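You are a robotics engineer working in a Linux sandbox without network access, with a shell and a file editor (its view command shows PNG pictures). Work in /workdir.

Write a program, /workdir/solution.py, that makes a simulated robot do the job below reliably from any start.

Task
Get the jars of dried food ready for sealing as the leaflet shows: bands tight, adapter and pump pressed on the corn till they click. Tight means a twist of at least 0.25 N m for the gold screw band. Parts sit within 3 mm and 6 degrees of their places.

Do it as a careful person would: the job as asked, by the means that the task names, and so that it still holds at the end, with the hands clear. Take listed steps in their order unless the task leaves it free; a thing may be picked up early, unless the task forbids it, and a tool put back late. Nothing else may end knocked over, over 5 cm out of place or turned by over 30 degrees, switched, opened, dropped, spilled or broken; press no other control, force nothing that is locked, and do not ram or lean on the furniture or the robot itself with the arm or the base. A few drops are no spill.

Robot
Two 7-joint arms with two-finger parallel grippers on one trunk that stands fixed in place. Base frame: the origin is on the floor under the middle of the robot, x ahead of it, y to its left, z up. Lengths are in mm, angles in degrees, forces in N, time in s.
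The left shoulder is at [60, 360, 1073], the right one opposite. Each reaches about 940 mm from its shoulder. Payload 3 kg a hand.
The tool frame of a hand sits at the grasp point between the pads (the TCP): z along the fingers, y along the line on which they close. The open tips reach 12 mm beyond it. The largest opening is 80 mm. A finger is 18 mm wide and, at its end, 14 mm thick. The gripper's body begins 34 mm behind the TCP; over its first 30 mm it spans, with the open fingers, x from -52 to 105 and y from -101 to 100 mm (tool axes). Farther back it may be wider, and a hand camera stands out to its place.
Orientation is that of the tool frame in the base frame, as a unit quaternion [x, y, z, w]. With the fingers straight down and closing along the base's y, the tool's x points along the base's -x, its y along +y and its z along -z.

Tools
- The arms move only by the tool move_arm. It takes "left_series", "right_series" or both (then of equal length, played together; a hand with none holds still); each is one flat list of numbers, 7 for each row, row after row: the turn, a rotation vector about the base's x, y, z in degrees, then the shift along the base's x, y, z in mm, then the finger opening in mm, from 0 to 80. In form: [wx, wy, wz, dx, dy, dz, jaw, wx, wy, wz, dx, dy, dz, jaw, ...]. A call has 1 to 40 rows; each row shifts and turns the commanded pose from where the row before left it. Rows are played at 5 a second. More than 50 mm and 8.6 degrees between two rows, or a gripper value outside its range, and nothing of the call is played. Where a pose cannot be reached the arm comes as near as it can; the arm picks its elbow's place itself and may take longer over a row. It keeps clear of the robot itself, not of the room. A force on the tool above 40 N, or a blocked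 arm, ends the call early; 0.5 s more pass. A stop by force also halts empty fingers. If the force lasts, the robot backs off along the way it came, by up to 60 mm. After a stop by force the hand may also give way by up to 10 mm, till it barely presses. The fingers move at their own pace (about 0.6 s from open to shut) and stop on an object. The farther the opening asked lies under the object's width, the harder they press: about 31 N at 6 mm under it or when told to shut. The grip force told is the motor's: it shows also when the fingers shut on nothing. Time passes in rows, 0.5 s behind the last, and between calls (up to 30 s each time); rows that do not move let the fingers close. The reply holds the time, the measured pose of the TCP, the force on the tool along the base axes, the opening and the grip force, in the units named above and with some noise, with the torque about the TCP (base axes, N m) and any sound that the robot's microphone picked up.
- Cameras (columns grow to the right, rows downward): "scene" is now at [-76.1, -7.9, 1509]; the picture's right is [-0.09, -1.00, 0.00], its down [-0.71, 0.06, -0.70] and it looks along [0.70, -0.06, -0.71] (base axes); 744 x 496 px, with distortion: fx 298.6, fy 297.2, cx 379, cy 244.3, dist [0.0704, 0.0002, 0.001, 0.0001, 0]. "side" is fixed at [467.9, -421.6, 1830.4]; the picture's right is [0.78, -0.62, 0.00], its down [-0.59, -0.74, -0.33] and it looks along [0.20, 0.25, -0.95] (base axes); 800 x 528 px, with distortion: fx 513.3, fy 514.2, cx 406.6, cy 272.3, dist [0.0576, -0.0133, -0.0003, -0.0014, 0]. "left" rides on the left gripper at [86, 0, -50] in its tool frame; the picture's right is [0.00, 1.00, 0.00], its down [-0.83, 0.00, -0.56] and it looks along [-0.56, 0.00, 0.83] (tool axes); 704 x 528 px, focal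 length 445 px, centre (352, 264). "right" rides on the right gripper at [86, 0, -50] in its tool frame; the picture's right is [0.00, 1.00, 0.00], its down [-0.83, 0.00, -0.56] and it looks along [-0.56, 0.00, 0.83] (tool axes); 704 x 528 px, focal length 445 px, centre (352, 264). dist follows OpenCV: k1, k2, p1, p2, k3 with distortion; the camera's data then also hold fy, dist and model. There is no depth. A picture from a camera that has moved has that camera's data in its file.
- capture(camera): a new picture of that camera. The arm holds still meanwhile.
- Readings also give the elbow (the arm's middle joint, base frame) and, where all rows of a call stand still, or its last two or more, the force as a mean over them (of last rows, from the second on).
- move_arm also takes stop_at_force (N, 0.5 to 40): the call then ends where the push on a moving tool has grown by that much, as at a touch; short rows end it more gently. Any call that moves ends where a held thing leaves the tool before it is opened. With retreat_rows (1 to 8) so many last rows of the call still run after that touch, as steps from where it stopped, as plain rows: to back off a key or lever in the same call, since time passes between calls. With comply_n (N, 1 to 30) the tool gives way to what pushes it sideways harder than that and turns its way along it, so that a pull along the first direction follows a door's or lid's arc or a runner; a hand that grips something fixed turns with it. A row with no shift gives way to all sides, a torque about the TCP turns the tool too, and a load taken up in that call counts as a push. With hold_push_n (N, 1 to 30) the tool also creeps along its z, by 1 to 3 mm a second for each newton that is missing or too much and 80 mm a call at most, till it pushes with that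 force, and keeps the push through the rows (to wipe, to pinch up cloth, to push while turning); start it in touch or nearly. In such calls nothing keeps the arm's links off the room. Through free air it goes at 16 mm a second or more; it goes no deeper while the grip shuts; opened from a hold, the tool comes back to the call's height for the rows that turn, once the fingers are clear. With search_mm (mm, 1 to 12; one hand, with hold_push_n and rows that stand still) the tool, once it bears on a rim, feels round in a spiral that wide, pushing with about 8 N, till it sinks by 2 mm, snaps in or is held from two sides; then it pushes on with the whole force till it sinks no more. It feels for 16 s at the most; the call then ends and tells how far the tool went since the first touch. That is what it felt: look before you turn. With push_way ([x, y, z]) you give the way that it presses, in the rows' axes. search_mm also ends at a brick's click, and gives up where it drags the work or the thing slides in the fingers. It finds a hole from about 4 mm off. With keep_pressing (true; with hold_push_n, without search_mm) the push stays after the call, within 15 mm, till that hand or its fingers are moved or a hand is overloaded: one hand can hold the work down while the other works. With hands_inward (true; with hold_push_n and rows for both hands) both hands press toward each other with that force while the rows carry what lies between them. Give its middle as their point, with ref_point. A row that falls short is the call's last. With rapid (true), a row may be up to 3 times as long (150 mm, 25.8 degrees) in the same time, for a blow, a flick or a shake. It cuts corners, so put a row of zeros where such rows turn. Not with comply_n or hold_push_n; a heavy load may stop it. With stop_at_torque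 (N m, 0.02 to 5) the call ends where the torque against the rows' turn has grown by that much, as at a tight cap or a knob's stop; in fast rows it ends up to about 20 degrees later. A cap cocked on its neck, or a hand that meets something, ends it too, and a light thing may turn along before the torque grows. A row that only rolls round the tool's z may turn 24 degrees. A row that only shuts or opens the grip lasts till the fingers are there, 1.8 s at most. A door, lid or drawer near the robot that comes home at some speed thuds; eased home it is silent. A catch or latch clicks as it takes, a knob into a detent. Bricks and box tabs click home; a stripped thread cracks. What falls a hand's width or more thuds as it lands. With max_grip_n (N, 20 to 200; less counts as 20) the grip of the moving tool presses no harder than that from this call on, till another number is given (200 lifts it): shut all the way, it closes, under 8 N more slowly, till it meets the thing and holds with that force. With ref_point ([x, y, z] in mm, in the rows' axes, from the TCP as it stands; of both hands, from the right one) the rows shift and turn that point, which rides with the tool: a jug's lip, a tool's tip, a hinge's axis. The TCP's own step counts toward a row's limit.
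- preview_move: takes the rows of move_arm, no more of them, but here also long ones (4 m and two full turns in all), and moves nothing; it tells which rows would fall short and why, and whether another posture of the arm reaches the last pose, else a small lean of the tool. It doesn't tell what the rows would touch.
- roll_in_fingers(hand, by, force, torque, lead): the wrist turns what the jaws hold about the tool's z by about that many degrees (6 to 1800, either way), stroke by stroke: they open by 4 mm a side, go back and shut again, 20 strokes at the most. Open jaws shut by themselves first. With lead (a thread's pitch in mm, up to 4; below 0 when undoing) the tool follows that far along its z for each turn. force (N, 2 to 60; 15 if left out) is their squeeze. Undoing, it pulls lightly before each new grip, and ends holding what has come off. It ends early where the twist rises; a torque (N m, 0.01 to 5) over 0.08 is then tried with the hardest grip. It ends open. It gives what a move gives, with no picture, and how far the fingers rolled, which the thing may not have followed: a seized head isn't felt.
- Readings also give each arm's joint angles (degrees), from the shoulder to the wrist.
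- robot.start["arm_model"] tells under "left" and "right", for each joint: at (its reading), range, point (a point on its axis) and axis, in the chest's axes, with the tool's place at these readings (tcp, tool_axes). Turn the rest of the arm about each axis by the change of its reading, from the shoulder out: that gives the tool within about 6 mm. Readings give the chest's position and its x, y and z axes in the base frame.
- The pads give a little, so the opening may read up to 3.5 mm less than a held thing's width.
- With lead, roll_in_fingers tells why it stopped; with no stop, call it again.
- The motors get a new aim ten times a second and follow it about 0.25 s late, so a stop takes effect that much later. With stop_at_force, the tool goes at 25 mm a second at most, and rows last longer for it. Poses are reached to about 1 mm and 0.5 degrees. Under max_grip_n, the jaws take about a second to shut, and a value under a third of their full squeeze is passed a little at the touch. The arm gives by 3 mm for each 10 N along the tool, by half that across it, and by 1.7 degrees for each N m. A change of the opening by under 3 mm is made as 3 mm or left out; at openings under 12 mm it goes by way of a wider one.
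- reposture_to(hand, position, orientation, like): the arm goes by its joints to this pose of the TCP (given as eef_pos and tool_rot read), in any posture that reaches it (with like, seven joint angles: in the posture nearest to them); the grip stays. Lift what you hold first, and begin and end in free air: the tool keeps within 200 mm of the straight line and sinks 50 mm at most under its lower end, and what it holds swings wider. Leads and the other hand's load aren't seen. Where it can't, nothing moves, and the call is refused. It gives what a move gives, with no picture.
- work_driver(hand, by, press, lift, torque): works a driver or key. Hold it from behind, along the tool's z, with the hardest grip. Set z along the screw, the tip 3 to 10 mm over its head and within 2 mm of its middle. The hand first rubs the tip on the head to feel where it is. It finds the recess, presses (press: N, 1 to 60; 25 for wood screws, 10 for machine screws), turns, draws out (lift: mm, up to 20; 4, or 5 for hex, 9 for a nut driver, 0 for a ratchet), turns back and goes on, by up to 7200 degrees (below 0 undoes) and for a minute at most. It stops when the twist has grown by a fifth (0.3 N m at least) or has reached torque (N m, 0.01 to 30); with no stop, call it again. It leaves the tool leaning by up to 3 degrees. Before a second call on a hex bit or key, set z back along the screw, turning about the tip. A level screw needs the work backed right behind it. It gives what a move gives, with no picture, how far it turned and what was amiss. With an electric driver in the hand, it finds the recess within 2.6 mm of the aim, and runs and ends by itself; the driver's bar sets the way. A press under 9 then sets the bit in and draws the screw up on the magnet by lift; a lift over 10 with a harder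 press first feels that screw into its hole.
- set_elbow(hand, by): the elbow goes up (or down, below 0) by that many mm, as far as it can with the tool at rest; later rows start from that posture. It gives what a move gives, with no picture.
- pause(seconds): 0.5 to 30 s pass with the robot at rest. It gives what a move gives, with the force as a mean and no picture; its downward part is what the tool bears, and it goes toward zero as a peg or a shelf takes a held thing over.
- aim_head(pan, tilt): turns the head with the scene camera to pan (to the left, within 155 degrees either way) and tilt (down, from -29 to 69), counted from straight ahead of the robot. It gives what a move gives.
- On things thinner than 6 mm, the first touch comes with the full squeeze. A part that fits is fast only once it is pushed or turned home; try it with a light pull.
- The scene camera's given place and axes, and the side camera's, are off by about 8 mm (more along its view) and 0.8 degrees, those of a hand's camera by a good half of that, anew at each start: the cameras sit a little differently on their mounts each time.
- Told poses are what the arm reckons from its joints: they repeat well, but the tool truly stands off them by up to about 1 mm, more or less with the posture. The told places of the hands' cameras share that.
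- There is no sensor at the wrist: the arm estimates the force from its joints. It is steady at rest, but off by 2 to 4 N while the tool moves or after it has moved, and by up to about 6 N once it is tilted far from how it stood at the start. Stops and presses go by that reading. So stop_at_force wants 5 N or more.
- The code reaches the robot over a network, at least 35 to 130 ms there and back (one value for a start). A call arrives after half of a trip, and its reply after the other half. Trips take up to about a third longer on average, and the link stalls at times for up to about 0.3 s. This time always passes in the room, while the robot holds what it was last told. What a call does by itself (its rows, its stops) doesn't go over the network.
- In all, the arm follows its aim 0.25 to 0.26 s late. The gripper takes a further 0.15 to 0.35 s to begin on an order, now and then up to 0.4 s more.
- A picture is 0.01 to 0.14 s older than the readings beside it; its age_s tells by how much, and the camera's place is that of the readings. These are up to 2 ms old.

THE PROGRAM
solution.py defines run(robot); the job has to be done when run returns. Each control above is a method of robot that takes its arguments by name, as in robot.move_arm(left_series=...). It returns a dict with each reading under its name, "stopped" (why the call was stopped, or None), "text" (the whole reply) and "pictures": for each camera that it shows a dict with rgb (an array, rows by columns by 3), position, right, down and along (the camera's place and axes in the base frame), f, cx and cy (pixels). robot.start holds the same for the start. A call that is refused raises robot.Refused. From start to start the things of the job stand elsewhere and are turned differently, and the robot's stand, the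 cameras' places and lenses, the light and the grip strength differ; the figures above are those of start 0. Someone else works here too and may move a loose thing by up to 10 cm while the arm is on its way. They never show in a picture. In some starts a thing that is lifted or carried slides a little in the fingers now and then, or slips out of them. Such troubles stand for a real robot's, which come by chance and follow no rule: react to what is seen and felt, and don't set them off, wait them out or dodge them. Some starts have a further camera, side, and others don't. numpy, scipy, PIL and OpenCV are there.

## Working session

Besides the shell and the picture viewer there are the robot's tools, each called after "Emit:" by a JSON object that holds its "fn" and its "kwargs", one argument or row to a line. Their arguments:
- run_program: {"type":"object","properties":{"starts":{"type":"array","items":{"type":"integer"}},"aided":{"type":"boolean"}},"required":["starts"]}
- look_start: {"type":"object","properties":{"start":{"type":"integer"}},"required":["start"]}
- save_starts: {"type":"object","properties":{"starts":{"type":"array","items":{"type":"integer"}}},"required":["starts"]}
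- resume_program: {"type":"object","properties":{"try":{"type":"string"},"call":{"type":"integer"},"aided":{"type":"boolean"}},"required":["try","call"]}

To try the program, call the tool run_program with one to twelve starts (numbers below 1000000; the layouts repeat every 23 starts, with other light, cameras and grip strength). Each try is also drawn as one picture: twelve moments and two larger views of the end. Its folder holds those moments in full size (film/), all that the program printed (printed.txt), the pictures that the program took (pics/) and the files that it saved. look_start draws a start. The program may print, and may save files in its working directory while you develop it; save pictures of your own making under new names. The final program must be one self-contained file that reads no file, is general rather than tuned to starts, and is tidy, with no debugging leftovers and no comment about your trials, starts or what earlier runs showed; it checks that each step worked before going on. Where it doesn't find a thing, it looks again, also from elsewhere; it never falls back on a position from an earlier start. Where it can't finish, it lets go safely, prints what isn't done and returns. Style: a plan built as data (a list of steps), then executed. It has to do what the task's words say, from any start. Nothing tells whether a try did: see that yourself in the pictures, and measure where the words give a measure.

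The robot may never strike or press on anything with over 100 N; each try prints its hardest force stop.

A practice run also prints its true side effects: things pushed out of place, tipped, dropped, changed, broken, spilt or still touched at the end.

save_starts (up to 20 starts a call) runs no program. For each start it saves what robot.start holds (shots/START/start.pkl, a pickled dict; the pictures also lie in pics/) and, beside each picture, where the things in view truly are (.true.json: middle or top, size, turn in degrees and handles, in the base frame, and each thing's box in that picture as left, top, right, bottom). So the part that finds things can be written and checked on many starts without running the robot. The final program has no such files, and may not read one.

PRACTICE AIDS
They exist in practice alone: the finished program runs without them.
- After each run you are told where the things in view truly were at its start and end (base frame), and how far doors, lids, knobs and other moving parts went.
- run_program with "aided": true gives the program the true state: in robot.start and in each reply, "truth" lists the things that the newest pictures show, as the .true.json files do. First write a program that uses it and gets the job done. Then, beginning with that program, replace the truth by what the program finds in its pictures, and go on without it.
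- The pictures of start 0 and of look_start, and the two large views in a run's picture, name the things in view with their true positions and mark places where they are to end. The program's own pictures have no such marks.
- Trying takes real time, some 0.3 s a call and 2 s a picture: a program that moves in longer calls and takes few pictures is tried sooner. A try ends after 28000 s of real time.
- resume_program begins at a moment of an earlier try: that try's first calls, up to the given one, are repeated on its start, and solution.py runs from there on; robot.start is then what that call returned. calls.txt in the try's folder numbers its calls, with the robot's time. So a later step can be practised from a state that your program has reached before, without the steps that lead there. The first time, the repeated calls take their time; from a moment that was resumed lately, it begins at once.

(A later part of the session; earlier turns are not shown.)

```bash
cd /workdir && cat dev/p2.py && cat dev/p3.py
```

```text
# ---------------------------------------------------------------------------------------------
# Moving
# ---------------------------------------------------------------------------------------------

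OPEN = 80.0                                 # the jaws' widest opening
FULL_SQUEEZE = 200                          # as a limit of the grip, this lifts it
REACH = 712.0                               # from the shoulder to the middle of the wrist
UPPER_ARM, FOREARM = 326.6, 392.8
WRIST_SPAN = 148.0                          # how far the tool may roll from its middle position
SAG = 50.0                                  # how far the hand may sink when it goes by the joints
CAMERA = np.array([86.0, 0.0, -50.0])       # the hand camera in the tool's frame
CAMERA_AXIS = np.array([-0.5624, 0.0, 0.8268])
HAND_BODY = np.array([[(-24, -102, -60), (24, 102, -34)], [(-33, -102, -100), (33, 102, -60)],
                      [(-53, -20, -86), (114, 20, -44)], [(-48, -48, -290), (48, 48, -100)]])


class Trouble(Exception):
    """Something did not go as it should."""


def attitude(yaw, pitch=0.0):
    """Fingers down, the camera toward the robot at yaw 0. A negative pitch lifts the camera."""
    return turn([0, 0, yaw]) @ turn([0, 180 - pitch, 0])


def watching(target, distance, rotation):
    """The pose of this orientation in which the camera looks at a target."""
    return Pose(target - rotation @ (CAMERA + distance * CAMERA_AXIS), rotation)


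def swing(start, end):
    """The shortest turn that takes one direction to another."""
    axis = np.cross(start, end)
    angle = np.degrees(np.arctan2(np.linalg.norm(axis), start @ end))
    return angle * (unit(axis) if np.linalg.norm(axis) > 1e-6 else spokes(start, 1)[0])


def lean_of(pose):
    return float(np.linalg.norm(swing(-UP, pose.rotation[:, 2])))


def finger_boxes(opening):
    """The fingers as boxes (low corner, high corner) in the tool's frame."""
    half = opening / 2
    finger = np.array([[(-9, half, -10), (9, half + 14.5, 12)],
                       [(-11, half + 3, -34), (11, half + 27, -10)]])
    return np.concatenate([finger, np.sort(finger * [1, -1, 1], axis=1)])


def fingertips(pose, opening):
    return pose.to_base(np.array([(0, side * (opening / 2 + 7), 12) for side in (1, -1)]))


def hand_boxes(opening):
    return np.concatenate([finger_boxes(opening), HAND_BODY])


def corners(boxes):
    return boxes[:, list(product((0, 1), repeat=3)), [0, 1, 2]]


def clearance(pose, opening, points):
    """How near the hand comes to any of these points."""
    boxes = hand_boxes(opening)
    local = pose.to_tool(points)[:, None]
    outside = np.maximum(np.maximum(boxes[:, 0] - local, local - boxes[:, 1]), 0)
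    return float(np.sqrt((outside ** 2).sum(-1).min(initial=1e4)))


class Arm:
    """One arm with its gripper and camera. aim is the commanded pose, pose the measured one."""

    def __init__(self, robot, name):
        self.robot, self.name = robot, name
        self.side = 1 if name == "left" else -1
        self.shoulder = np.array([60.0, 360.0 * self.side, 1073.0])
        self.mount = np.zeros(6)
        self.cast = colour_cast([robot.start["pictures"][name]])
        self.load = None
        self.clicks = 0
        self.read(robot.start)
        self.aim, self.jaw = self.pose, OPEN

    def read(self, reply):
        rotation = Rotation.from_quat(reply[f"{self.name}_tool_rot"]).as_matrix()
        self.pose = Pose(np.array(reply[f"{self.name}_eef_pos"], float), rotation)
        self.joints = list(reply[f"{self.name}_joint angles"])
        self.width = reply[f"{self.name}_gripper_width"]
        self.force = np.array(reply[f"{self.name}_contact_force"], float)
        self.torque = np.array(reply[f"{self.name}_wrist_torque"], float)
        self.stopped = reply["stopped"]
        self.clicks += any("snap" in line for line in reply["text"].splitlines() if "heard" in line)

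    # -- what it can reach

    def middle_yaw(self, position):
        return bearing(position - self.shoulder) - 45 * self.side

    def posture(self, pose):
        """With the elbow up: the wrist's distance from the shoulder, its bend and its roll."""
        fingers = pose.rotation[:, 2]
        forearm = last_joint = pose.position - 207 * fingers - self.shoulder
        for _ in range(3):
            offset = unit(forearm - (forearm @ fingers) * fingers)
            wrist = last_joint - 88 * offset
            length, ahead = np.linalg.norm(wrist), unit(at_height(wrist, 0))
            cosine = (length ** 2 + FOREARM ** 2 - UPPER_ARM ** 2) / (2 * length * FOREARM)
            dip = 0.21 + np.arccos(min(cosine, 1)) - np.arcsin(wrist[2] / length)
            forearm = np.cos(dip) * ahead - np.sin(dip) * UP
        downward = np.degrees(-fingers @ (np.sin(dip) * ahead + np.cos(dip) * UP))
        sideways = 40 * (fingers[0] * ahead[1] - fingers[1] * ahead[0]) ** 2
        return length, downward + sideways, wrap(bearing(-offset @ pose.rotation) + 45 * self.side)

    def slack(self, pose):
        """How far this pose is from the arm's limits; below 0 beyond them."""
        length, bend, roll = self.posture(pose)
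        return min(REACH - length, 3 * (bend - 8), 2 * (WRIST_SPAN - abs(roll)))

    def wrist(self, pose):
        """The tool's lean as a rotation vector, and its roll from the wrist's middle position."""
        lean = swing(-UP, pose.rotation[:, 2])
        yaw = bearing(-turn(-lean) @ pose.rotation[:, 0])
        roll = self.posture(pose)[2]
        return lean, roll + wrap(yaw - self.middle_yaw(pose.position) - roll)

    def posed(self, position, lean, roll):
        return Pose(position, turn(lean) @ attitude(self.middle_yaw(position) + roll))

    def upright(self, position, roll=0.0):
        return self.posed(position, np.zeros(3), roll)

    def across(self, position, line):
        """The upright pose in which the jaws shut along a line."""
        return self.upright(position, (bearing(line) - self.middle_yaw(position)) % 180 - 90)

    def pointing(self, target, distance, roll):
        """A pose that points the fingers at a target, as upright as the arm's length allows."""
        sideways = unit(np.cross(target - self.shoulder, UP))
        poses = [self.posed(target + distance * turn(lean * sideways) @ UP, lean * sideways, roll)
                 for lean in range(0, 50, 5)]
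        return next((pose for pose in poses if self.slack(pose) > 30), poses[-1])

    def viewpoint(self, target, distance):
        """A pose from which the camera looks down on a target."""
        def cost(pose):
            slant = np.linalg.norm(swing(-UP, pose.rotation @ CAMERA_AXIS))
            outward = pose.rotation[:, 2] @ unit(at_height(target - self.shoulder, 0))
            return (slant + 0.4 * lean_of(pose) + 5 * max(0, 30 - self.slack(pose))
                    + 0.05 * abs(self.wrist(pose)[1]) + 50 * max(0, -outward))

        return min((watching(target, distance, attitude(yaw, pitch))
                    for yaw in range(0, 360, 15) for pitch in (0, -12, -24)), key=cost)

    # -- motion

    def path(self, start, end, stride=35.0, twist=8.0):
        """Poses on the straight way between two poses, turning the way the wrist can."""
        first, last = (np.hstack([pose.position, *self.wrist(pose)]) for pose in (start, end))
        change = last - first
        swung = self.middle_yaw(end.position) - self.middle_yaw(start.position)
        count = max(np.linalg.norm(change[:3]) / stride,
                    (np.linalg.norm(change[3:6]) + abs(change[6] + swung) + abs(swung) / 3) / twist)
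        steps = np.linspace(first, last, int(count) + 2)[1:]
        return [self.posed(step[:3], step[3:6], step[6]) for step in steps]

    def route(self, waypoints, stride):
        legs = zip((self.aim, *waypoints), waypoints)
        return [pose for start, end in legs for pose in self.path(start, end, stride)]

    def play(self, poses, **options):
        """Moves through these poses, one to a row. Tells whether the motion was stopped."""
        for first in range(0, len(poses), 40):
            rows = []
            for pose in poses[first:first + 40]:
                rows += [*turn_between(self.aim.rotation, pose.rotation),
                         *(pose.position - self.aim.position), self.jaw]
                self.aim = pose
            series = {f"{self.name}_series": [float(value) for value in rows]}
            self.read(self.robot.move_arm(**series, **options))
            self.follow_up()
            if self.stopped:
                return True
        return False

    def follow_up(self):
        """Draws the aim toward the measured pose, which scatters a little about the true aim."""
        shift = self.pose.position - self.aim.position
        twist = turn_between(self.aim.rotation, self.pose.rotation)
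        lost = self.stopped or np.linalg.norm(shift) > 1.6 or np.linalg.norm(twist) > 1.2
        share = 1.0 if lost else 0.3
        self.aim = self.aim.turned(share * twist, self.aim.position).shifted(share * shift)

    def move(self, *waypoints, stride=35.0):
        """Moves through free air."""
        stopped = self.play(self.route(waypoints, stride))
        self.check_load()
        if stopped:
            raise Trouble(f"the {self.name} arm was stopped: {self.stopped}")
        if np.linalg.norm(self.pose.position - waypoints[-1].position) > 12:
            raise Trouble(f"the {self.name} arm fell short")

    def feel(self, force, *waypoints):
        """Moves slowly and stops at a touch. Tells whether it touched."""
        touched = self.play(self.route(waypoints, 4.5), stop_at_force=force)
        self.check_load()
        return touched

    def probe(self, goal, short, spacing):
        """Feels its way down to a pose, or at most so far short of it. Where something is in the
        way, it tries at spots round about. Unlike rubbing, this does not shake the work."""
        for number in range(24):
            spot = goal.shifted(0.6 * spacing * np.sqrt(number) * heading(137.5 * number))
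            if number:
                lifted = self.aim.shifted(2 * UP)
                self.move(lifted, spot.raised_to(lifted.position[2]))
            self.feel(6, spot)
            if self.pose.position[2] < goal.position[2] + short:
                return
        raise Trouble(f"the {self.load.kind} does not go down to its seat")

    def push(self, force, poses=None, brace=0 * UP, **options):
        """Presses down, at rest or on the way through these poses, and then eases off.

        Under such a load the arm gives upward and outward, so the rows draw it inward. brace is
        a further shift, made once the push has built up. After a click the jaws open while some
        of the push still holds the work flat. Returns the last twist on the tool.
        """
        clicks = self.clicks
        outward = 0.11 * force * unit(at_height(self.aim.position - self.shoulder, 0))
        poses = [pose.shifted(brace * np.clip(row / 6 - 0.5, 0, 1) - outward * min(1, row / 3))
                 for row, pose in enumerate(poses or [self.aim] * 8, 1)]
        if self.play(poses, hold_push_n=force, push_way=[0, 0, -1], **options):
            return options["stop_at_torque"] if "torque" in self.stopped else self.torque[2]
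        twist = self.torque[2]
        give = 0.5 * force * UP + 0.85 * (outward - brace)
        self.play(self.path(self.aim, self.aim.shifted(0.4 * give), 3))
        if self.clicks > clicks:
            self.let_go(self.width + 11)
        self.play(self.path(self.aim, self.aim.shifted(0.6 * give), 3))
        return twist

    def give_way(self):
        """Yields to a sideways force, so that nothing springs back as the jaws open."""
        for _ in range(3):
            sideways = at_height(self.force, 0)
            if np.linalg.norm(sideways) > 3:
                self.play([self.aim.shifted(0.3 * sideways)])

    def hang(self, goal):
        """How far the hand and its load reach below the TCP on the way to a pose."""
        points = corners(hand_boxes(OPEN)).reshape(-1, 3)
        if self.load:
            points = np.concatenate([points, self.load.skin()])
        return max(-(points @ pose.rotation[2]).min()
                   for pose in [self.aim] + self.path(self.aim, goal))

    def travel(self, goal, ceiling):
        """Goes to a pose with the hand and its load above the ceiling on the way."""
        height = ceiling + self.hang(goal)
        self.move(self.aim.raised_to(height), goal.raised_to(height), goal)

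    def needs_unrolling(self):
        """With the upper arm rolled, the elbow swings far out as the hand is drawn straight back.
        An open jar is carried straight all the same, for it has to stay level."""
        return abs(self.joints[2]) > 30 and not (self.load and self.load.kind in FOODS)

    def unroll(self, goal, ceiling):
        """Goes to an upright pose by the joints, to end with the elbow straight up."""
        height = ceiling + self.hang(goal) + SAG
        self.play(self.path(self.aim, self.aim.raised_to(height)))
        over, inward = goal.raised_to(height), -self.side * bearing(goal.position - self.shoulder)
        with suppress(self.robot.Refused):
            self.read(self.robot.reposture_to(
                hand=self.name, position=over.position.tolist(),
                orientation=Rotation.from_matrix(over.rotation).as_quat().tolist(),
                like=[inward, 0, 0, 120, 0, 60, -45]))
            self.aim = over
            self.follow_up()
        self.travel(goal, ceiling)

    def set_jaws(self, opening, **options):
        self.jaw = opening
        for _ in range(3):
            before = self.width
            self.play([self.aim] * 2, **options)
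            if abs(self.width - opening) < 2 or abs(self.width - before) < 0.6:
                break

    def grip(self, pose, width, squeeze=FULL_SQUEEZE):
        """Feels its way to a pose and shuts the jaws on something of this width."""
        self.feel(8, pose.backed(-0.8 * pose.to_tool(self.aim.position)[2]), pose)
        if np.linalg.norm(self.pose.position - pose.position) > 3:
            raise Trouble("the fingers met something on their way in")
        opening = self.jaw
        self.set_jaws(0, max_grip_n=squeeze)
        shut = self.width
        if abs(shut - width) > 3:
            self.set_jaws(opening)
            raise Trouble(f"the jaws shut to {shut:.0f} mm instead of {width:.0f} mm")

    def let_go(self, opening):
        self.load = None
        self.set_jaws(opening)

    def release(self, opening):
        """Lets go and draws the hand back."""
        self.let_go(opening)
        self.move(self.aim.backed(HOVER), stride=20)

    def find_load(self, view):
        """Sees how the load sits between the jaws, and leaves it out of the picture's account.
        Glass shows too many edges to be searched for widely."""
        def fitted(guess):
            return fit(view, guess, (3, 1, 3, 0.3, 4, 0), pose.rotation)

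        pose = self.pose
        best = kept = fitted(pose.carrying(self.load))
        slips = () if kept.kind in FOODS else product((0, -4, 4, -8, 8), (0, -2.5, 2.5))
        for tilt, depth in slips:
            slid = pose.turned(tilt * pose.rotation[:, 1], pose.position)
            guess = slid.shifted(depth * view.axes[2]).carrying(self.load)
            thing = fitted(slide_to_edges(view, guess, 8.5, view.axes[:2] * [[0.2], [0.6]]))
            if thing.edges > max(best.edges, kept.edges + 0.12):
                best = thing
        if best.edges > 0.5:
            self.load = pose.holding(best)
        view.hide(pose.carrying(self.load).skin())

    def check_load(self):
        if self.load and self.width < HOLDS[self.load.kind].width - 6:
            kind, self.load = self.load.kind, None
            raise Trouble(f"the {kind} slipped out of the fingers")

    def look(self):
        """A picture from the hand's camera, with the fingers left out of account."""
        picture = self.robot.capture(camera=self.name)["pictures"][self.name]
        view = View(picture, self.mount, self.cast)
        view.hide(*self.pose.to_base(corners(finger_boxes(self.width) + np.array([[-1], [1]]))))
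        return view


# ---------------------------------------------------------------------------------------------
# What is on the table, and how to take it
# ---------------------------------------------------------------------------------------------

@dataclass(frozen=True)
class Hold:
    """How a part is held and brought to its seat."""
    grips: tuple        # where on its axis the pads bear, and how far beyond the TCP: best first
    width: float        # what the jaws read on it
    opening: float      # of the jaws round it
    entry: float        # how far over its place it may first touch
    peek: tuple         # how far beyond and over its place the camera sees past it to the seat
    pitches: tuple = (0, -10, 10, -20, 20, -30, -40)
    squeeze: float = FULL_SQUEEZE


HOLDS = {
    **dict.fromkeys(FOODS, Hold(((92, 5),), 65.2, OPEN, 19, (20, 115))),
    "absorber": Hold(((12, 8), (12, 9.5)), 34.2, 46, 30, (0, 85)),
    "lid": Hold(((1.5, 7),), 66.2, OPEN, 8, (10, 65), squeeze=20),
    "band": Hold(((9, 5), (11, 6), (13, 7)), 71.7, OPEN, 16, (20, 75)),
    "adapter": Hold(((44, 4),), 33.2, 52, 20, (35, 85)),
    "pump": Hold((*product((80, 88, 60, 30), (3, 8)), (70, 9.5)), 39.3, 50, 10, (0, 22),
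                 (45, 35, 55, 25, 75, -75, 90, -90, 105, -105, 120, -120)),
}
AWKWARD = 250.0         # from this cost on, a grasp is worth avoiding
RAKE = 30.0             # how far the pump is drawn nearer at a time
HOVER = 65.0            # how far short of a grasp the hand stops to look


class Scene:
    """What is known of the table. A stack is a ring of the holder and all that stands in it."""

    def __init__(self):
        self.holder = None
        self.trays = []
        self.loose = []
        self.lid_stands = []
        self.snags = []     # where the fingertips were bound when a grasp failed
        self.stacks = {food: [Thing(food + " ring", (TABLE + BOARD) * UP)] for food in FOODS}

    def set_holder(self, holder):
        self.holder = holder
        for food in FOODS:
            self.set_stack(food, ring_of(holder, food).foot)

    def set_stack(self, food, middle):
        self.stacks[food] = [thing.over(middle) for thing in self.stacks[food]]

    def place(self, kind, food):
        """A part where it is to end."""
        return Thing(kind, self.stacks[food][0].at(LEVELS[kind]))

    def seat(self, food):
        """The part on which the next one is centred."""
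        return [thing for thing in self.stacks[food] if thing.kind != "absorber"][-1]

    def placed(self):
        return sum(self.stacks.values(), [])

    def tray_near(self, point):
        return min(self.trays, key=lambda tray: apart(tray.middle, point))

    def note(self, thing):
        """Takes in a part that a look over the trays has shown. The stand of a lid is hidden
        under it at first, and looks like an absorber once it is bare."""
        floor = self.floor(thing.foot)
        on_stand = any(apart(thing.foot, stand.foot) < 12 for stand in self.lid_stands)
        if thing.kind == "lid" and not on_stand and thing.foot[2] > floor[2] + LID_STAND / 2:
            self.lid_stands.append(Thing("lid stand", floor))
        if not (thing.kind == "absorber" and on_stand or any(map(thing.overlaps, self.placed()))):
            self.loose.append(thing)

    def ceiling(self):
        """A height at which nothing is in the way."""
        if not self.trays:
            return TABLE + 135
        return max(thing.skin()[:, 2].max() for thing in self.loose + self.placed()) + 15

    def floor(self, points):
        """These points, set down on the table, a tray or the holder's board."""
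        points = np.array(points, float)
        points[..., 2] = TABLE
        for slab, level in [(tray, TRAY) for tray in self.trays] + [(self.holder, BOARD)]:
            points[..., 2] = np.where(slab.distance(points) < 0, TABLE + level, points[..., 2])
        return points

    def obstacles(self, thing):
        """Points on all that stands round a thing."""
        others = [other for other in self.loose + self.lid_stands + self.placed()
                  if not other.overlaps(thing)]
        return np.concatenate([other.skin() for other in others + self.trays + [self.holder]]
                              + [tray.skin(7) for tray in self.trays])


@dataclass(frozen=True, eq=False)
class Grasp:
    """A way to take a thing or to set it down."""
    cost: float
    arm: Arm = None
    thing: Thing = None
    pose: Pose = None


NO_GRASP = Grasp(np.inf)


def cheapest(grasps):
    return min(grasps, key=lambda grasp: grasp.cost, default=NO_GRASP)


def load_for(kind, pitch, height, depth):
    """A part in the tool's frame, as it is meant to sit between the jaws."""
    axis = UP @ attitude(0, pitch)
    return Thing(kind, depth * UP - height * axis, axis)


def pose_for(load, thing, rotation):
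    """The tool's pose, near to the given orientation, that makes the load lie as the thing does."""
    rotation = turn(swing(rotation @ load.axis, thing.axis)) @ rotation
    return Pose(thing.foot - rotation @ load.foot, rotation)


def peeking(pose, kind, aside=0.0):
    """From where the camera sees a seat, given the tool's pose with the part on that seat."""
    beyond, over = HOLDS[kind].peek
    return pose.shifted(at_height(pose.rotation @ [abs(aside) - beyond, aside, 0], over))


class Site:
    """A thing, or the place for one, with what stands round it."""

    def __init__(self, scene, thing):
        self.thing = thing
        self.floor = scene.floor(thing.middle)[2]
        self.is_seat = scene.holder.distance(thing.middle) < 0
        self.leftward = thing.middle[1] - scene.holder.middle[1]
        self.snags = np.reshape(scene.snags, (-1, 1, 3))
        points = scene.obstacles(thing)
        self.points = points[np.linalg.norm(points[:, :2] - thing.middle[:2], axis=1) < 230]

    def approach(self, arm, load):
        """Of all the tool's poses round the thing's axis, the one with most room and reach."""
        thing, opening = self.thing, HOLDS[self.thing.kind].opening
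        hand = corners(hand_boxes(opening)).reshape(-1, 3)
        first = pose_for(load, thing, attitude(0))
        crossing = (max(0, -self.leftward * arm.side) / 90) ** 4
        grasps = []
        for spin in range(0, 360, 10):
            pose = first.turned(spin * thing.axis, thing.foot)
            if lean_of(pose) > 60 or pose.to_base(hand)[:, 2].min() < self.floor + 1.2:
                continue
            before = peeking(pose, thing.kind) if self.is_seat else pose
            spare = min(arm.slack(pose), arm.slack(before.raised_to(TABLE + 220)))
            room = clearance(pose, opening, self.points) if spare > 0 else 0
            if room > 1.2 and clearance(pose.backed(HOVER), opening, self.points) > 5:
                snagged = np.linalg.norm(self.snags - fingertips(pose, opening), axis=-1) < 12
                cost = (lean_of(pose) + 150 / room + 0.5 * max(0, 20 - spare)
                        + 0.03 * abs(arm.wrist(pose)[1]) + crossing + 40 * snagged.sum())
                grasps.append(Grasp(cost, arm, thing, pose))
        return cheapest(grasps)


def plan_grasp(scene, arms, things, place):
    """The best way to take one of these things so that it can be set down at a place."""
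    hold, target = HOLDS[place.kind], Site(scene, place)
    sources = [Site(scene, thing) for thing in things]
    grasps = []
    for (rank, grip), pitch, arm in product(enumerate(hold.grips), hold.pitches, arms):
        load = load_for(place.kind, pitch, *grip)
        if clearance(Pose(np.zeros(3), np.eye(3)), OPEN, load.skin()) < 2:
            continue
        extra = 8 * rank + target.approach(arm, load).cost
        if extra < cheapest(grasps).cost:
            take = cheapest(site.approach(arm, load) for site in sources)
            grasps.append(replace(take, cost=take.cost + extra))
    return cheapest(grasps)


def free_spots(scene, thing):
    """Ways to lay a thing down on the trays, with room round it and near to the holder."""
    points = scene.obstacles(thing)[::3, :2]
    lying = thing.kind == "pump"
    height = thing.shape.radius if lying else thing.shape.height / 2
    spots = []
    for tray in scene.trays:
        cells = np.array([tray.point(x, y) for x, y in product(range(-120, 121, 10), repeat=2)])
        room = np.linalg.norm(cells[:, None, :2] - points, axis=-1).min(1)
        far = np.linalg.norm(cells[:, :2] - [500, scene.holder.middle[1]], axis=1)
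        best = (np.minimum(room, 90) - 0.1 * far).argmax()
        middle = at_height(cells[best], TABLE + TRAY + height)
        if room[best] > (thing.shape.height / 2 if lying else thing.shape.radius) + 8:
            spots += [Thing(thing.kind, middle - axis * thing.shape.height / 2, axis)
                      for axis in (heading(np.arange(0, 360, 30)) if lying else [UP])]
    return spots


def plan_relay(scene, arms, thing, food):
    """A grasp of a thing, and a free spot for it from which it is easy to take to its seat."""
    plans = [(NO_GRASP, None)]
    for arm in arms:
        spot = plan_grasp(scene, [arm], free_spots(scene, thing), scene.place(thing.kind, food))
        if spot.arm:
            plans.append((plan_grasp(scene, arms, [thing], spot.thing), spot.thing))
    return min(plans, key=lambda plan: plan[0].cost)


def plan_rake(scene, arm, pump, way):
    """The pose and the opening in which the far fingertip hooks well behind a lying pump, with
    room to draw it along a way. A hand that is partly open reaches farther than a shut one."""
    def has_room(pose, opening):
        hand = pose.to_base(corners(hand_boxes(opening)))
        return ((hand - scene.floor(hand))[..., 2].min() > 3
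                and clearance(pose, opening, points) > 2)

    points = Site(scene, pump).points
    for behind, lean, opening in product(range(16, 0, -2), range(10, 36, 4), range(36, 70, 6)):
        tip = pump.at(58) - behind * way + (pump.shape.radius - 1 - behind / 4) * UP
        poses = []
        for side in (1, -1):
            rotation = turn(lean * np.cross(UP, way)) @ attitude(bearing(way) + 90 * side)
            poses.append(Pose(tip - rotation @ [0, side * opening / 2, 12], rotation))
        for pose in sorted(poses, key=lambda pose: abs(arm.wrist(pose)[1])):
            if arm.slack(pose) > -3 and all(has_room(pose.shifted(by * way), opening)
                                            for by in np.linspace(0, RAKE, 4)):
                return pose, opening
    return None


def strain(arm, holder, lean):
    """By how much an arm with its fingers at this lean is too short for the farthest ring."""
    top = max((ring_of(holder, food).at(190) for food in FOODS),
              key=lambda point: apart(point, arm.shoulder))
    return max(0, 10 - arm.slack(arm.posed(top, lean * unit(np.cross(top - arm.shoulder, UP)), 0)))


def plan_pull(scene, left, right):
    """The least shift of the holder between the trays that brings its rings within easy reach."""
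    points = np.concatenate([thing.skin() for thing in scene.trays + scene.loose])
    front = max(tray.skin()[:, 0].min() for tray in scene.trays)
    gap = min(scene.holder.distance(points).min() - 1, 4)
    options = []
    for direction in range(156, 205, 2):
        for length in range(0, 250, 5):
            shift = length * heading(direction)
            holder = replace(scene.holder, middle=scene.holder.middle + shift)
            room = holder.distance(points).min()
            if length and (room < gap or holder.middle[0] < front + 65):
                break
            cost = 4 * strain(right, holder, 0) + strain(left, holder, 20) + 0.2 * length
            options.append((cost - 0.3 * min(room, 12) * (length > 0), shift))
    return min(options, key=lambda option: option[0])[1]
```

```bash
cd /workdir && sed -n 138,300p dev/p4.py
```

```text
            missing = PARTS - self.census()
            if not missing:
                return
        print("Not to be seen: " + ", ".join(missing.elements()))

    def recover(self):
        """After a trouble: lets go of what is not to be carried, and finds everything anew."""
        for arm in self.arms:
            if not arm.load and arm.jaw == 0:
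                arm.set_jaws(min(arm.width + 15, OPEN))
        if len(self.scene.trays) == 2:
            self.locate_holder(self.left if self.right.load else self.right)
            self.take_stock()

    def draw_holder_near(self):
        """Pinches the walls of the two nearest rings together and slides the holder, if need be."""
        arm, scene = self.right, self.scene
        shift = plan_pull(scene, *self.arms)
        if np.linalg.norm(shift) < 12:
            return

        def pinch(first, second):
            return arm.across((first.at(16) + second.at(16)) / 2, second.foot - first.foot)

        rings = sorted((ring_of(scene.holder, food) for food in FOODS), key=lambda r: r.foot[0])[:2]
        arm.jaw = 64
        self.go(arm, pinch(*rings).backed(1.5 * HOVER))
        view = arm.look()
        rings = [sight(view, ring) for ring in rings]
        if not all(rings):
            raise Trouble("the holder is no longer where it was")
        arm.grip(pinch(*rings), 41.5)
        arm.move(arm.aim.shifted(shift), stride=10)
        arm.release(64)
        self.locate_holder(arm)

    # -- fetching

    def take(self, grasp):
        if not grasp.arm:
            raise Trouble("there is no way to take the part")
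        arm, hold = grasp.arm, HOLDS[grasp.thing.kind]
        arm.jaw = hold.opening
        self.go(arm, grasp.pose.backed(HOVER + 20 * self.vantage))
        thing, load = sight(arm.look(), grasp.thing), grasp.pose.holding(grasp.thing)
        try:
            if not thing:
                raise Trouble(f"the {load.kind} is not to be seen where it was")
            arm.grip(pose_for(load, thing, grasp.pose.rotation), hold.width, hold.squeeze)
        except Trouble:
            self.scene.snags.append(fingertips(grasp.pose, hold.opening))
            raise
        arm.load = load
        self.scene.loose = [other for other in self.scene.loose if other is not grasp.thing]
        return arm

    def choose(self, kind, food):
        """A grasp of a part for a stack. If need be, things are first moved to make it possible."""
        scene = self.scene
        for limit in 2 * [AWKWARD] + 5 * [np.inf]:
            things = [thing for thing in scene.loose if thing.kind == kind]
            if not things:
                raise Trouble(f"no {kind} is to be seen")
            grasp = plan_grasp(scene, self.arms, things, scene.place(kind, food))
            if grasp.cost < limit:
                return grasp
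            if not (self.relay(things[0], food) or grasp.arm or self.roll_near(kind)):
                break
        raise Trouble(f"the {kind} is out of reach")

    def roll_near(self, kind):
        """Rolls a part that lies too far off nearer, till the fingers can get well round it.
        Tells whether anything was moved."""
        for strokes in range(8):
            if not any(self.rake(thing) for thing in self.scene.loose if thing.kind == kind):
                break
        return strokes > 0

    def rake(self, pump):
        """Makes one stroke at a lying pump, if that brings it nearer. A tray that is in the way is
        drawn back instead."""
        arm = min(self.arms, key=lambda arm: apart(arm.shoulder, pump.foot))
        way = np.cross(pump.axis, UP)
        gain = way @ unit(at_height(arm.shoulder - pump.middle, 0))
        if pump.kind != "pump" or abs(gain) < 0.3 or arm.slack(arm.upright(pump.middle)) > -25:
            return False
        way = unit(gain * way)
        tray = self.scene.tray_near(arm.shoulder)
        in_the_way = tray.distance(pump.middle + 150 * way) < 0 < tray.distance(pump.middle)
        if in_the_way and arm not in self.tray_homes:
            self.tray_homes[arm] = tray.middle
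            self.slide_tray(arm, tray.middle - [80, 0, 0])
            return True
        plan = plan_rake(self.scene, arm, pump, way)
        if not plan:
            return False
        hook, arm.jaw = plan
        self.go(arm, hook.shifted(14 * UP))
        arm.feel(5, hook)
        drawn = arm.aim.shifted(RAKE * way)
        arm.feel(15, drawn, drawn.backed(15))
        arm.release(OPEN)
        self.survey(arm, False)
        return True

    def slide_tray(self, arm, goal):
        """Drags the tray on an arm's side to a place, under the fingertips."""
        for _ in range(3):
            middle = self.scene.tray_near(arm.shoulder).middle
            if apart(middle, goal) < 15:
                return
            touch = arm.upright(at_height(middle, TABLE + TRAY + 12))
            arm.jaw = 50
            self.go(arm, touch.backed(25))
            arm.feel(6, touch.backed(-2))
            arm.push(12, [arm.aim] * 3 + arm.path(arm.aim, arm.aim.shifted(goal - middle), 5))
            arm.release(OPEN)
            self.survey(arm, False)
        raise Trouble("the tray does not slide")

    def return_trays(self):
        for arm, home in self.tray_homes.items():
            self.stand_back()
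            self.slide_tray(arm, home)

    def relay(self, thing, food):
        """Moves a part that lies awkwardly to a free spot, or else a part that is in its way."""
        for part in sorted(self.scene.loose, key=lambda part: apart(part.middle, thing.middle)):
            if part.kind in HOLDS and apart(part.middle, thing.middle) < 150:
                grasp, spot = plan_relay(self.scene, self.arms, part, food)
                if grasp.arm:
                    self.take(grasp)
                    self.set_aside(grasp.arm, [spot])
                    return True
        return False

    def fetch(self, kind, food):
        """Gets a part into a hand that can set it on a stack. Returns that hand's plan."""
        if not any(arm.load for arm in self.arms):
            self.take(self.choose(kind, food))
        site = Site(self.scene, self.scene.place(kind, food))
        plan = cheapest(site.approach(arm, arm.load) for arm in self.arms
                        if arm.load and arm.load.kind == kind)
        if not plan.arm:
            self.stand_back()
            raise Trouble(f"the {kind} could not be seated as it was held")
        return plan

    def set_aside(self, arm, spots):
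        """Sets a load down at one of these spots; from a little higher if the fingers need that."""
        for rise in (0, 5, 10):
            plan = cheapest(Site(self.scene, spot.over(spot.foot, rise)).approach(arm, arm.load)
                            for spot in spots)
            if plan.arm:
                self.go(arm, plan.pose.shifted(15 * UP))
                arm.feel(6, plan.pose.shifted(-(2 + rise) * UP))
                self.scene.loose.append(plan.thing.over(plan.thing.foot, -rise))
                arm.release(HOLDS[plan.thing.kind].opening)
                return
        raise Trouble(f"there is no room to set the {arm.load.kind} down")

    def bring(self, kind, food):
        """Brings a part to just over its seat. Returns the arm and the tool's pose at the end."""
```

```bash
cd /workdir && ls; ls runs 2>/dev/null | tail -30; ls dev; cat dev/mk.py; cat dev/tail.py
```

```text
dev
pics
runs
shots
solution.py
start0
079_start134
079_start135
079_start136
079_start137
079_start138
079_start139
079_start140
079_start142
079_start143
079_start144
079_start145
079_start146
080_start142
081_start142
082_start142
083_start142
084_start142
085_start142
086_start142
086_start20
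086_start32
086_start4
086_start49
086_start9
087_start136
087_start142
087_start31
087_start40
087_start41
087_start43
a.png
ad.py
ad2.py
b.png
b122.py
bak042
bak046
bak050
bak057
bak079
base0.py
base1.py
cl.py
det.pkl
dr.py
ds.py
dy.py
e.py
e1.py
e2.py
e3.py
e4.py
e5.py
e6.py
e7.py
e8.py
ed.py
ends.py
ends_051.png
ends_052.png
ends_057.png
ends_079.png
ev.py
final_051.py
final_057.py
final_079.py
fl.pkl
fl.py
fl2.py
fp.py
ik.py
ld.py
leaf.png
lg.sh
lk.py
m2.py
mk.py
mont.py
p1.py
p2.py
p3.py
p4.py
pb.py
peek.py
peek2.py
peek3.py
ph.png
pl.py
pumps.pkl
rc.py
se.py
side0.png
side12.png
side18.png
side6.png
sv.py
t.py
t1.py
t10.py
t11.py
t110.png
t12.py
t13.py
t14.py
t15.py
t16.py
t17.py
t18.py
t19.py
t2.py
t20.py
t21.py
t22.py
t23.py
t24.py
t3.py
t30.py
t31.py
t32.py
t33.py
t34.py
t35.py
t4.py
t5.py
t6.py
t7.py
t8.py
t9.py
tail.py
tile.py
tr.py
tw.py
tw2.py
tw3.py
tw4.py
ty.py
u.py
v0.py
x1.py
x10.py
x11.py
x12.py
x13.py
x14.py
x15.py
x16.py
x17.py
x2.py
x3.py
x4.py
x5.py
x6.py
x7.py
x8.py
x9.py
import sys,json,argparse
a=argparse.ArgumentParser(); a.add_argument('run',nargs='?'); a.add_argument('title',nargs='?'); a.add_argument('--stop'); a.add_argument('--extra'); a.add_argument('--final',action='store_true'); a=a.parse_args()
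D='/workdir/dev/'; s=''.join(open(D+f'p{i}.py').read() for i in (1,2,3,4))
if not a.final:
    r=a.run and [d for d in map(json.loads,open(f'/workdir/runs/{a.run}/steps.jsonl')) if a.title in d['title']][0]
    if r: print('resume at call',r['call'],r['title'])
    s+=open(D+'tail.py').read()+f'\nRESUME={r!r}\nSTOP={a.stop!r}\n'+(open(D+a.extra).read() if a.extra else '')
compile(s,'s','exec'); open('/workdir/solution.py','w').write(s)


# ======== dev only ========
import json, traceback, time
np.set_printoptions(precision=1,suppress=True,linewidth=200)
LOG=None
def log(*a):
    global LOG
    LOG=LOG or open('log.txt','w'); print(*a,file=LOG,flush=True)
KIND={'gold jar lid':'lid','gold screw band':'band','oxygen absorber':'absorber','teal jar adapter':'adapter',**{'jar of dried '+f:f for f in FOODS}}
class Spy:
    def __init__(s,r):
        s.r=r; s.start=dict(r.start); s.Refused=r.Refused; s.n=0; s.truth=[]; s.looks=open('looks.jsonl','w')
        if 'left' not in (s.start.get('pictures') or {}) or 'right' not in s.start['pictures']: s.start['pictures']={k:{'rgb':np.full((9,9,3),99,np.uint8)} for k in ('left','right')}
    def __getattr__(s,n):
        def f(**k):
            o=getattr(s.r,n)(**k); s.n+=1; s.last=o
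            if n=='capture':
                s.truth=o.get('truth') or []; a={b.name:b for b in JOB.arms}.get(k['camera']); log(f' #{s.n} LOOK {k["camera"]}')
                if a: print(json.dumps(dict(n=s.n,arm=a.name,width=a.width,pose=[a.pose.position.tolist(),a.pose.rotation.tolist()],state=dump(JOB),truth=[{q:t[q] for q in t if q in('name','centre','yaw','size','tilt')} for t in s.truth]),default=lambda x:np.asarray(x).tolist()),file=s.looks,flush=True)
            else:
                h=k.get('hand') or ('left' if 'left_series' in k else 'right'); g=lambda q:np.array(o[h+'_'+q])
                opt={q:v for q,v in k.items() if 'series' not in q and q not in('push_way','position','orientation','like','hand')}
                extra=[l for l in o['text'].splitlines() if 'heard' in l or 'search' in l or 'felt' in l]
                log(f' #{s.n} {o["clock"]:.0f}s {h[0]} {n[:4]}{len(k.get(h+"_series",[]))//7}',*[f'{q}={v}' for q,v in opt.items()],g('eef_pos'),'F',g('contact_force').round().astype(int),'Tz %.2f w %.1f'%(g('wrist_torque')[2],g('gripper_width')),'j3 %d ey %d'%(g('joint angles')[2],g('elbow')[1]),(o['stopped'] or '').replace('stopped in ','').replace(' hand)',')').replace('the force on the tool changed by as much','TOUCH')[:46],*extra)
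            return o
        return f
def T2(t): return t and [t.kind,t.foot.tolist(),t.axis.tolist()]
def S2(s): return s and [s.middle.tolist(),float(s.yaw),list(map(float,s.half))]
def dump(job):
    sc=job.scene
    return dict(holder=S2(sc.holder),trays=[S2(t) for t in sc.trays],loose=[T2(t) for t in sc.loose],lid_stands=[T2(t) for t in sc.lid_stands],stacks={f:[T2(t) for t in s] for f,s in sc.stacks.items()},arms={a.name:dict(mount=a.mount.tolist(),cast=a.cast.tolist(),jaw=float(a.jaw),load=T2(a.load)) for a in job.arms})
def restore(job,d):
    T=lambda t: t and Thing(t[0],np.array(t[1]),np.array(t[2])); S=lambda s: s and Slab(np.array(s[0]),s[1],tuple(s[2])); sc=job.scene
    sc.holder=S(d['holder']); sc.trays=[S(t) for t in d['trays']]; sc.loose=[T(t) for t in d['loose']]; sc.lid_stands=[T(t) for t in d.get('lid_stands',[])]
    if 'stacks' in d: sc.stacks={f:[T(t) for t in s] for f,s in d['stacks'].items()}
    elif sc.holder:
        sc.set_holder(sc.holder)
        for f in FOODS: sc.stacks[f]+=[sc.place(k,f) for k in d['done'][f]]
    for a in job.arms:
        e=d['arms'][a.name]; a.mount=np.array(e['mount']); a.cast=np.array(e['cast'],np.float32); a.jaw=e['jaw']; a.load=T(e['load'])
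def err(t):
    c=[np.array(q['centre']) for q in SPY.truth if KIND.get(q['name'],'pump' if 'pump' in q['name'] else '')==t.kind]
    if not c: return ''
    e=min((t.middle-q for q in c),key=np.linalg.norm)
    return f'err {e}' if np.linalg.norm(e)<25 else ''
def show(t): return t and f'{t.kind} {t.middle} tilt {np.linalg.norm(swing(UP,t.axis)):.1f}@{bearing(t.axis):.0f} e{t.edges:.2f} c{t.colour:.2f} {err(t)}'
def hook(owner,name,after):
    f=owner[name] if isinstance(owner,dict) else getattr(owner,name)
    def g(*a,**k):
        o=f(*a,**k); after(o,*a,**k); return o
    owner.__setitem__(name,g) if isinstance(owner,dict) else setattr(owner,name,g)
G=globals()
hook(Job,'survey',lambda o,j,a,t: log('   survey',a.name,t,' '.join(f'{t.kind[:4]}{t.edges:.1f}'+(f'{t.middle}@{bearing(t.axis):.0f}' if t.kind=='pump' else '') for t in j.scene.loose if (t.middle[1]-j.scene.holder.middle[1])*a.side>0)))
hook(Job,'twist',lambda o,j,*a: log('   twist',(a[0].name[0],*a[2:]),'%.2f'%o))
hook(Trouble,'__init__',lambda o,s,m: log('   !! TROUBLE',m))
hook(G,'sight_collar',lambda o,*a: log('   band',show(o)))
hook(G,'sight',lambda o,v,t,*a,**k: a==(7,) or log('   sight',show(o) or f'NONE {t.kind} {t.middle}',o and f'moved {o.middle-t.middle}'))
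hook(G,'find_tray',lambda o,*a: log('   tray',o[0].middle,o[0].yaw,round(o[1],2)))
hook(G,'plan_pull',lambda o,*a: log('   pull',o))
hook(G,'find_holder',lambda o,*a: log('   holder',o[0].middle,o[0].yaw,round(o[1],2)))
hook(G,'holder_under',lambda o,r: log('   holder_under',o.middle,round(o.yaw,1),len(r)))
hook(G,'calibrate',lambda o,*a: log('   cal',np.round(o[0],2).tolist(),o[1].middle,round(o[1].yaw,1),o[2],round(o[3],2)))
hook(G,'plan_grasp',lambda o,s,a,t,p: log('   grasp %.0f'%o.cost,o.arm and (o.arm.name,o.thing.middle,'lean %.0f roll %.0f'%(lean_of(o.pose),o.arm.wrist(o.pose)[1]))))
hook(Arm,'find_load',lambda o,a,v: log('   load',a.load.at(HOLDS[a.load.kind].grips[0][0]),'pitch %.1f'%np.degrees(np.arctan2(a.load.axis[0],-a.load.axis[2])),show(a.pose.carrying(a.load))))
_attempt=attempt
def attempt(job,step,refused):
    global JOB
    JOB=job
    if RESUME and step is PLAN[0]: restore(job,RESUME['state'])
    log(f'== {step.title} (call {SPY.n})'); print(json.dumps(dict(call=SPY.n,title=step.title,state=dump(job))),file=open('steps.jsonl','a'))
    try: ok=_attempt(job,step,refused)
    except Exception: print(traceback.format_exc()[-900:]); return False
    return ok
_run=run
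def run(robot):
    global SPY
    SPY=Spy(robot)
    if RESUME: SPY.n=RESUME['call']; del PLAN[:[s.title for s in PLAN].index(RESUME['title'])]
    if STOP: del PLAN[[STOP in s.title for s in PLAN].index(True):]
    _run(SPY)
```

```bash
cd /workdir; grep -n "screw a band on the peas" runs/087_start136/log.txt; awk '/== screw a band on the peas/,/== screw a band on the (carrots|beets)/' runs/087_start136/log.txt | cut -c1-220 | head -70
```

```text
354:== screw a band on the peas (call 238)
== screw a band on the peas (call 238)
   grasp 19 ('right', array([ 717.9, -519. ,  752.9]), 'lean 0 roll 89')
 #239 478s r move14 [ 717.4 -519.6  823.8] F [0 0 1] Tz -0.08 w 80.1 j3 10 ey -450 
 #240 LOOK right
   sight band [ 717.6 -518.2  751.1] tilt 0.3@-54 e0.92 c1.00 err [-0.4  1.8 -1.9] moved [-0.2  0.8 -1.8]
 #241 482s r move15 stop_at_force=8 [ 718.3 -517.9  756.5] F [1 0 4] Tz 0.00 w 80.1 j3 9 ey -456 
 #242 484s r move2 max_grip_n=200 [ 717.4 -518.2  756.6] F [ 1 -2  4] Tz -0.02 w 71.8 j3 9 ey -456 
 #243 484s r move2 max_grip_n=200 [ 717.5 -518.2  756.5] F [ 2 -2  5] Tz 0.00 w 71.8 j3 9 ey -456 
 #244 489s r move19 [614.9 -47.5 931.7] F [-1  0  0] Tz -0.09 w 71.8 j3 12 ey -280 
 #245 LOOK right
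   load [1.1 0.2 3.9] pitch -1.2 band [614.  -48.2 927.3] tilt 1.2@39 e0.87 c0.35 err [ 0.   1.8 -0.7]
   sight lid [602.9 -63.  857.2] tilt 0.0@-71 e0.80 c0.99 err [-0.1  1.   0.2] moved [ 0.2 -0.3  0. ]
   sight lid [602.9 -63.  857.2] tilt 0.0@-71 e0.80 c0.99 err [-0.1  1.   0.2] moved [ 0.2 -0.3  0. ]
 #246 491s r move4 [603.5 -63.1 877.7] F [ 0 -1  1] Tz 0.01 w 71.8 j3 11 ey -279 
 #247 492s r move3 stop_at_force=6 [604.  -62.1 865.8] F [1 1 1] Tz -0.04 w 71.8 j3 11 ey -277 
 #248 LOOK right
   load [1.  0.3 4. ] pitch -1.3 band [603.2 -62.6 861.3] tilt 0.3@51 e0.75 c0.16 err [ 0.2  1.4 -0.7]
 #249 494s r move2 [604.  -62.3 865.8] F [1 1 1] Tz -0.04 w 80.1 j3 11 ey -277 
 #250 495s r move4 [603.3 -62.5 930.8] F [-1  0  0] Tz -0.08 w 80.1 j3 12 ey -288 
 #251 LOOK right
   band band [602.5 -62.5 856.3] tilt 0.0@61 e0.84 c0.11 err [-0.5  1.5  0.3]
 #252 500s r move20 [603.3 -62.3 924.1] F [0 0 1] Tz -0.02 w 80.1 j3 35 ey -328 
 #253 504s r move15 stop_at_force=8 [602.8 -63.5 861.5] F [-1  0  1] Tz 0.07 w 80.1 j3 32 ey -325 
 #254 506s r move2 max_grip_n=200 [602.6 -63.3 861.5] F [-1  0  1] Tz 0.06 w 71.0 j3 32 ey -325 
 #255 507s r move2 max_grip_n=200 [602.6 -63.3 861.5] F [-1  0  1] Tz 0.06 w 71.0 j3 32 ey -325 
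 #256 515s r move40 hold_push_n=8 stop_at_torque=0.75 [602.3 -63.5 856.8] F [ 0 -4  7] Tz -0.04 w 70.7 j3 -15 ey -221 
 #257 516s r move1 [602.4 -63.4 856.9] F [-1 -4  7] Tz -0.06 w 70.7 j3 -15 ey -221 
 #258 518s r move1 [602.6 -62.6 857. ] F [ 1 -2  2] Tz -0.06 w 70.7 j3 -15 ey -221 
 #259 520s r move2 [602.6 -62.4 858. ] F [ 0 -1  1] Tz -0.05 w 80.1 j3 -15 ey -221 
 #260 521s r move4 [602.4 -62.8 922.7] F [-1  0  0] Tz -0.13 w 80.1 j3 -16 ey -240 
   twist ('r', 270, 8) -0.04
 #261 LOOK right
   band band [602.5 -63.3 851.5] tilt 0.0@19 e0.85 c0.10 err [-0.5  0.7 -0.5]
 #262 525s r move16 [602.6 -64.9 921.1] F [-1  0  1] Tz 0.00 w 80.1 j3 4 ey -273 
 #263 529s r move15 stop_at_force=8 [602.9 -63.  856.8] F [0 0 2] Tz -0.01 w 80.1 j3 3 ey -260 
 #264 531s r move2 max_grip_n=200 [602.7 -62.8 856.8] F [1 0 1] Tz -0.10 w 71.4 j3 2 ey -257 
 #265 532s r move2 max_grip_n=200 [602.7 -62.8 856.8] F [1 0 1] Tz -0.09 w 71.4 j3 2 ey -257 
 #266 536s r move16 hold_push_n=24 stop_at_torque=0.75 [605.  -62.6 852.1] F [-4  3 21] Tz 0.11 w 71.0 j3 -2 ey -246 
 #267 537s r move2 [605.1 -63.8 851.1] F [-2  1 14] Tz -0.15 w 71.0 j3 -2 ey -245 
 #268 538s r move3 [603.  -63.  850.6] F [ 2 -2  3] Tz -0.07 w 71.0 j3 -2 ey -245 
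 #269 539s r move2 [603.2 -63.4 851.8] F [-1 -1  1] Tz -0.11 w 80.1 j3 -2 ey -244 
 #270 541s r move4 [601.9 -63.4 916.9] F [ 1 -1  1] Tz -0.03 w 80.1 j3 -2 ey -261 
   twist ('r', 30, 24, 6) 0.21
 #271 542s r move4 [602.9 -64.1 921.2] F [-1  0  0] Tz -0.10 w 80.1 j3 2 ey -268 
 #272 546s r move15 stop_at_force=8 [602.8 -62.7 857.3] F [-2  0  2] Tz 0.00 w 80.1 j3 2 ey -256 
 #273 548s r move2 max_grip_n=200 [602.9 -63.1 856.8] F [-1 -1  2] Tz -0.02 w 71.0 j3 2 ey -256 
 #274 548s r move2 max_grip_n=200 [602.8 -63.2 856.9] F [-1  0  2] Tz -0.02 w 70.7 j3 2 ey -256 
 #275 552s r move16 hold_push_n=24 stop_at_torque=0.75 [605.3 -63.1 853.6] F [-6  4 22] Tz 0.52 w 70.3 j3 -2 ey -245  heard: thud
 #276 553s r move2 [605.3 -63.2 853.5] F [-4  2 16] Tz 0.33 w 70.3 j3 -2 ey -245 
 #277 554s r move3 [604.  -63.9 853.6] F [ 1 -1  5] Tz 0.03 w 70.3 j3 -3 ey -246 
 #278 556s r move2 [604.  -64.  853.5] F [ 0 -1  1] Tz 0.00 w 80.1 j3 -3 ey -246 
 #279 558s r move4 [602.7 -64.6 916.5] F [ 0 -1  0] Tz -0.02 w 80.1 j3 -3 ey -260 
   twist ('r', 30, 24, 7) 0.53
 #280 559s r move2 [602.7 -64.6 916.7] F [ 0 -1  1] Tz -0.01 w 56.0 j3 -3 ey -260 
 #281 560s r move5 [602.2 -62.8 881.7] F [-1 -2 -1] Tz 0.04 w 56.0 j3 3 ey -264 
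 #282 562s r move3 stop_at_force=8 [602.5 -62.8 872.5] F [-1  0  2] Tz -0.04 w 56.0 j3 3 ey -261 row 3 (right): TOUCH as was asked; the command
 #283 563s r move2 [602.6 -64.1 937.3] F [0 0 1] Tz -0.05 w 56.0 j3 4 ey -276 
== screw a band on the carrots (call 283)
```

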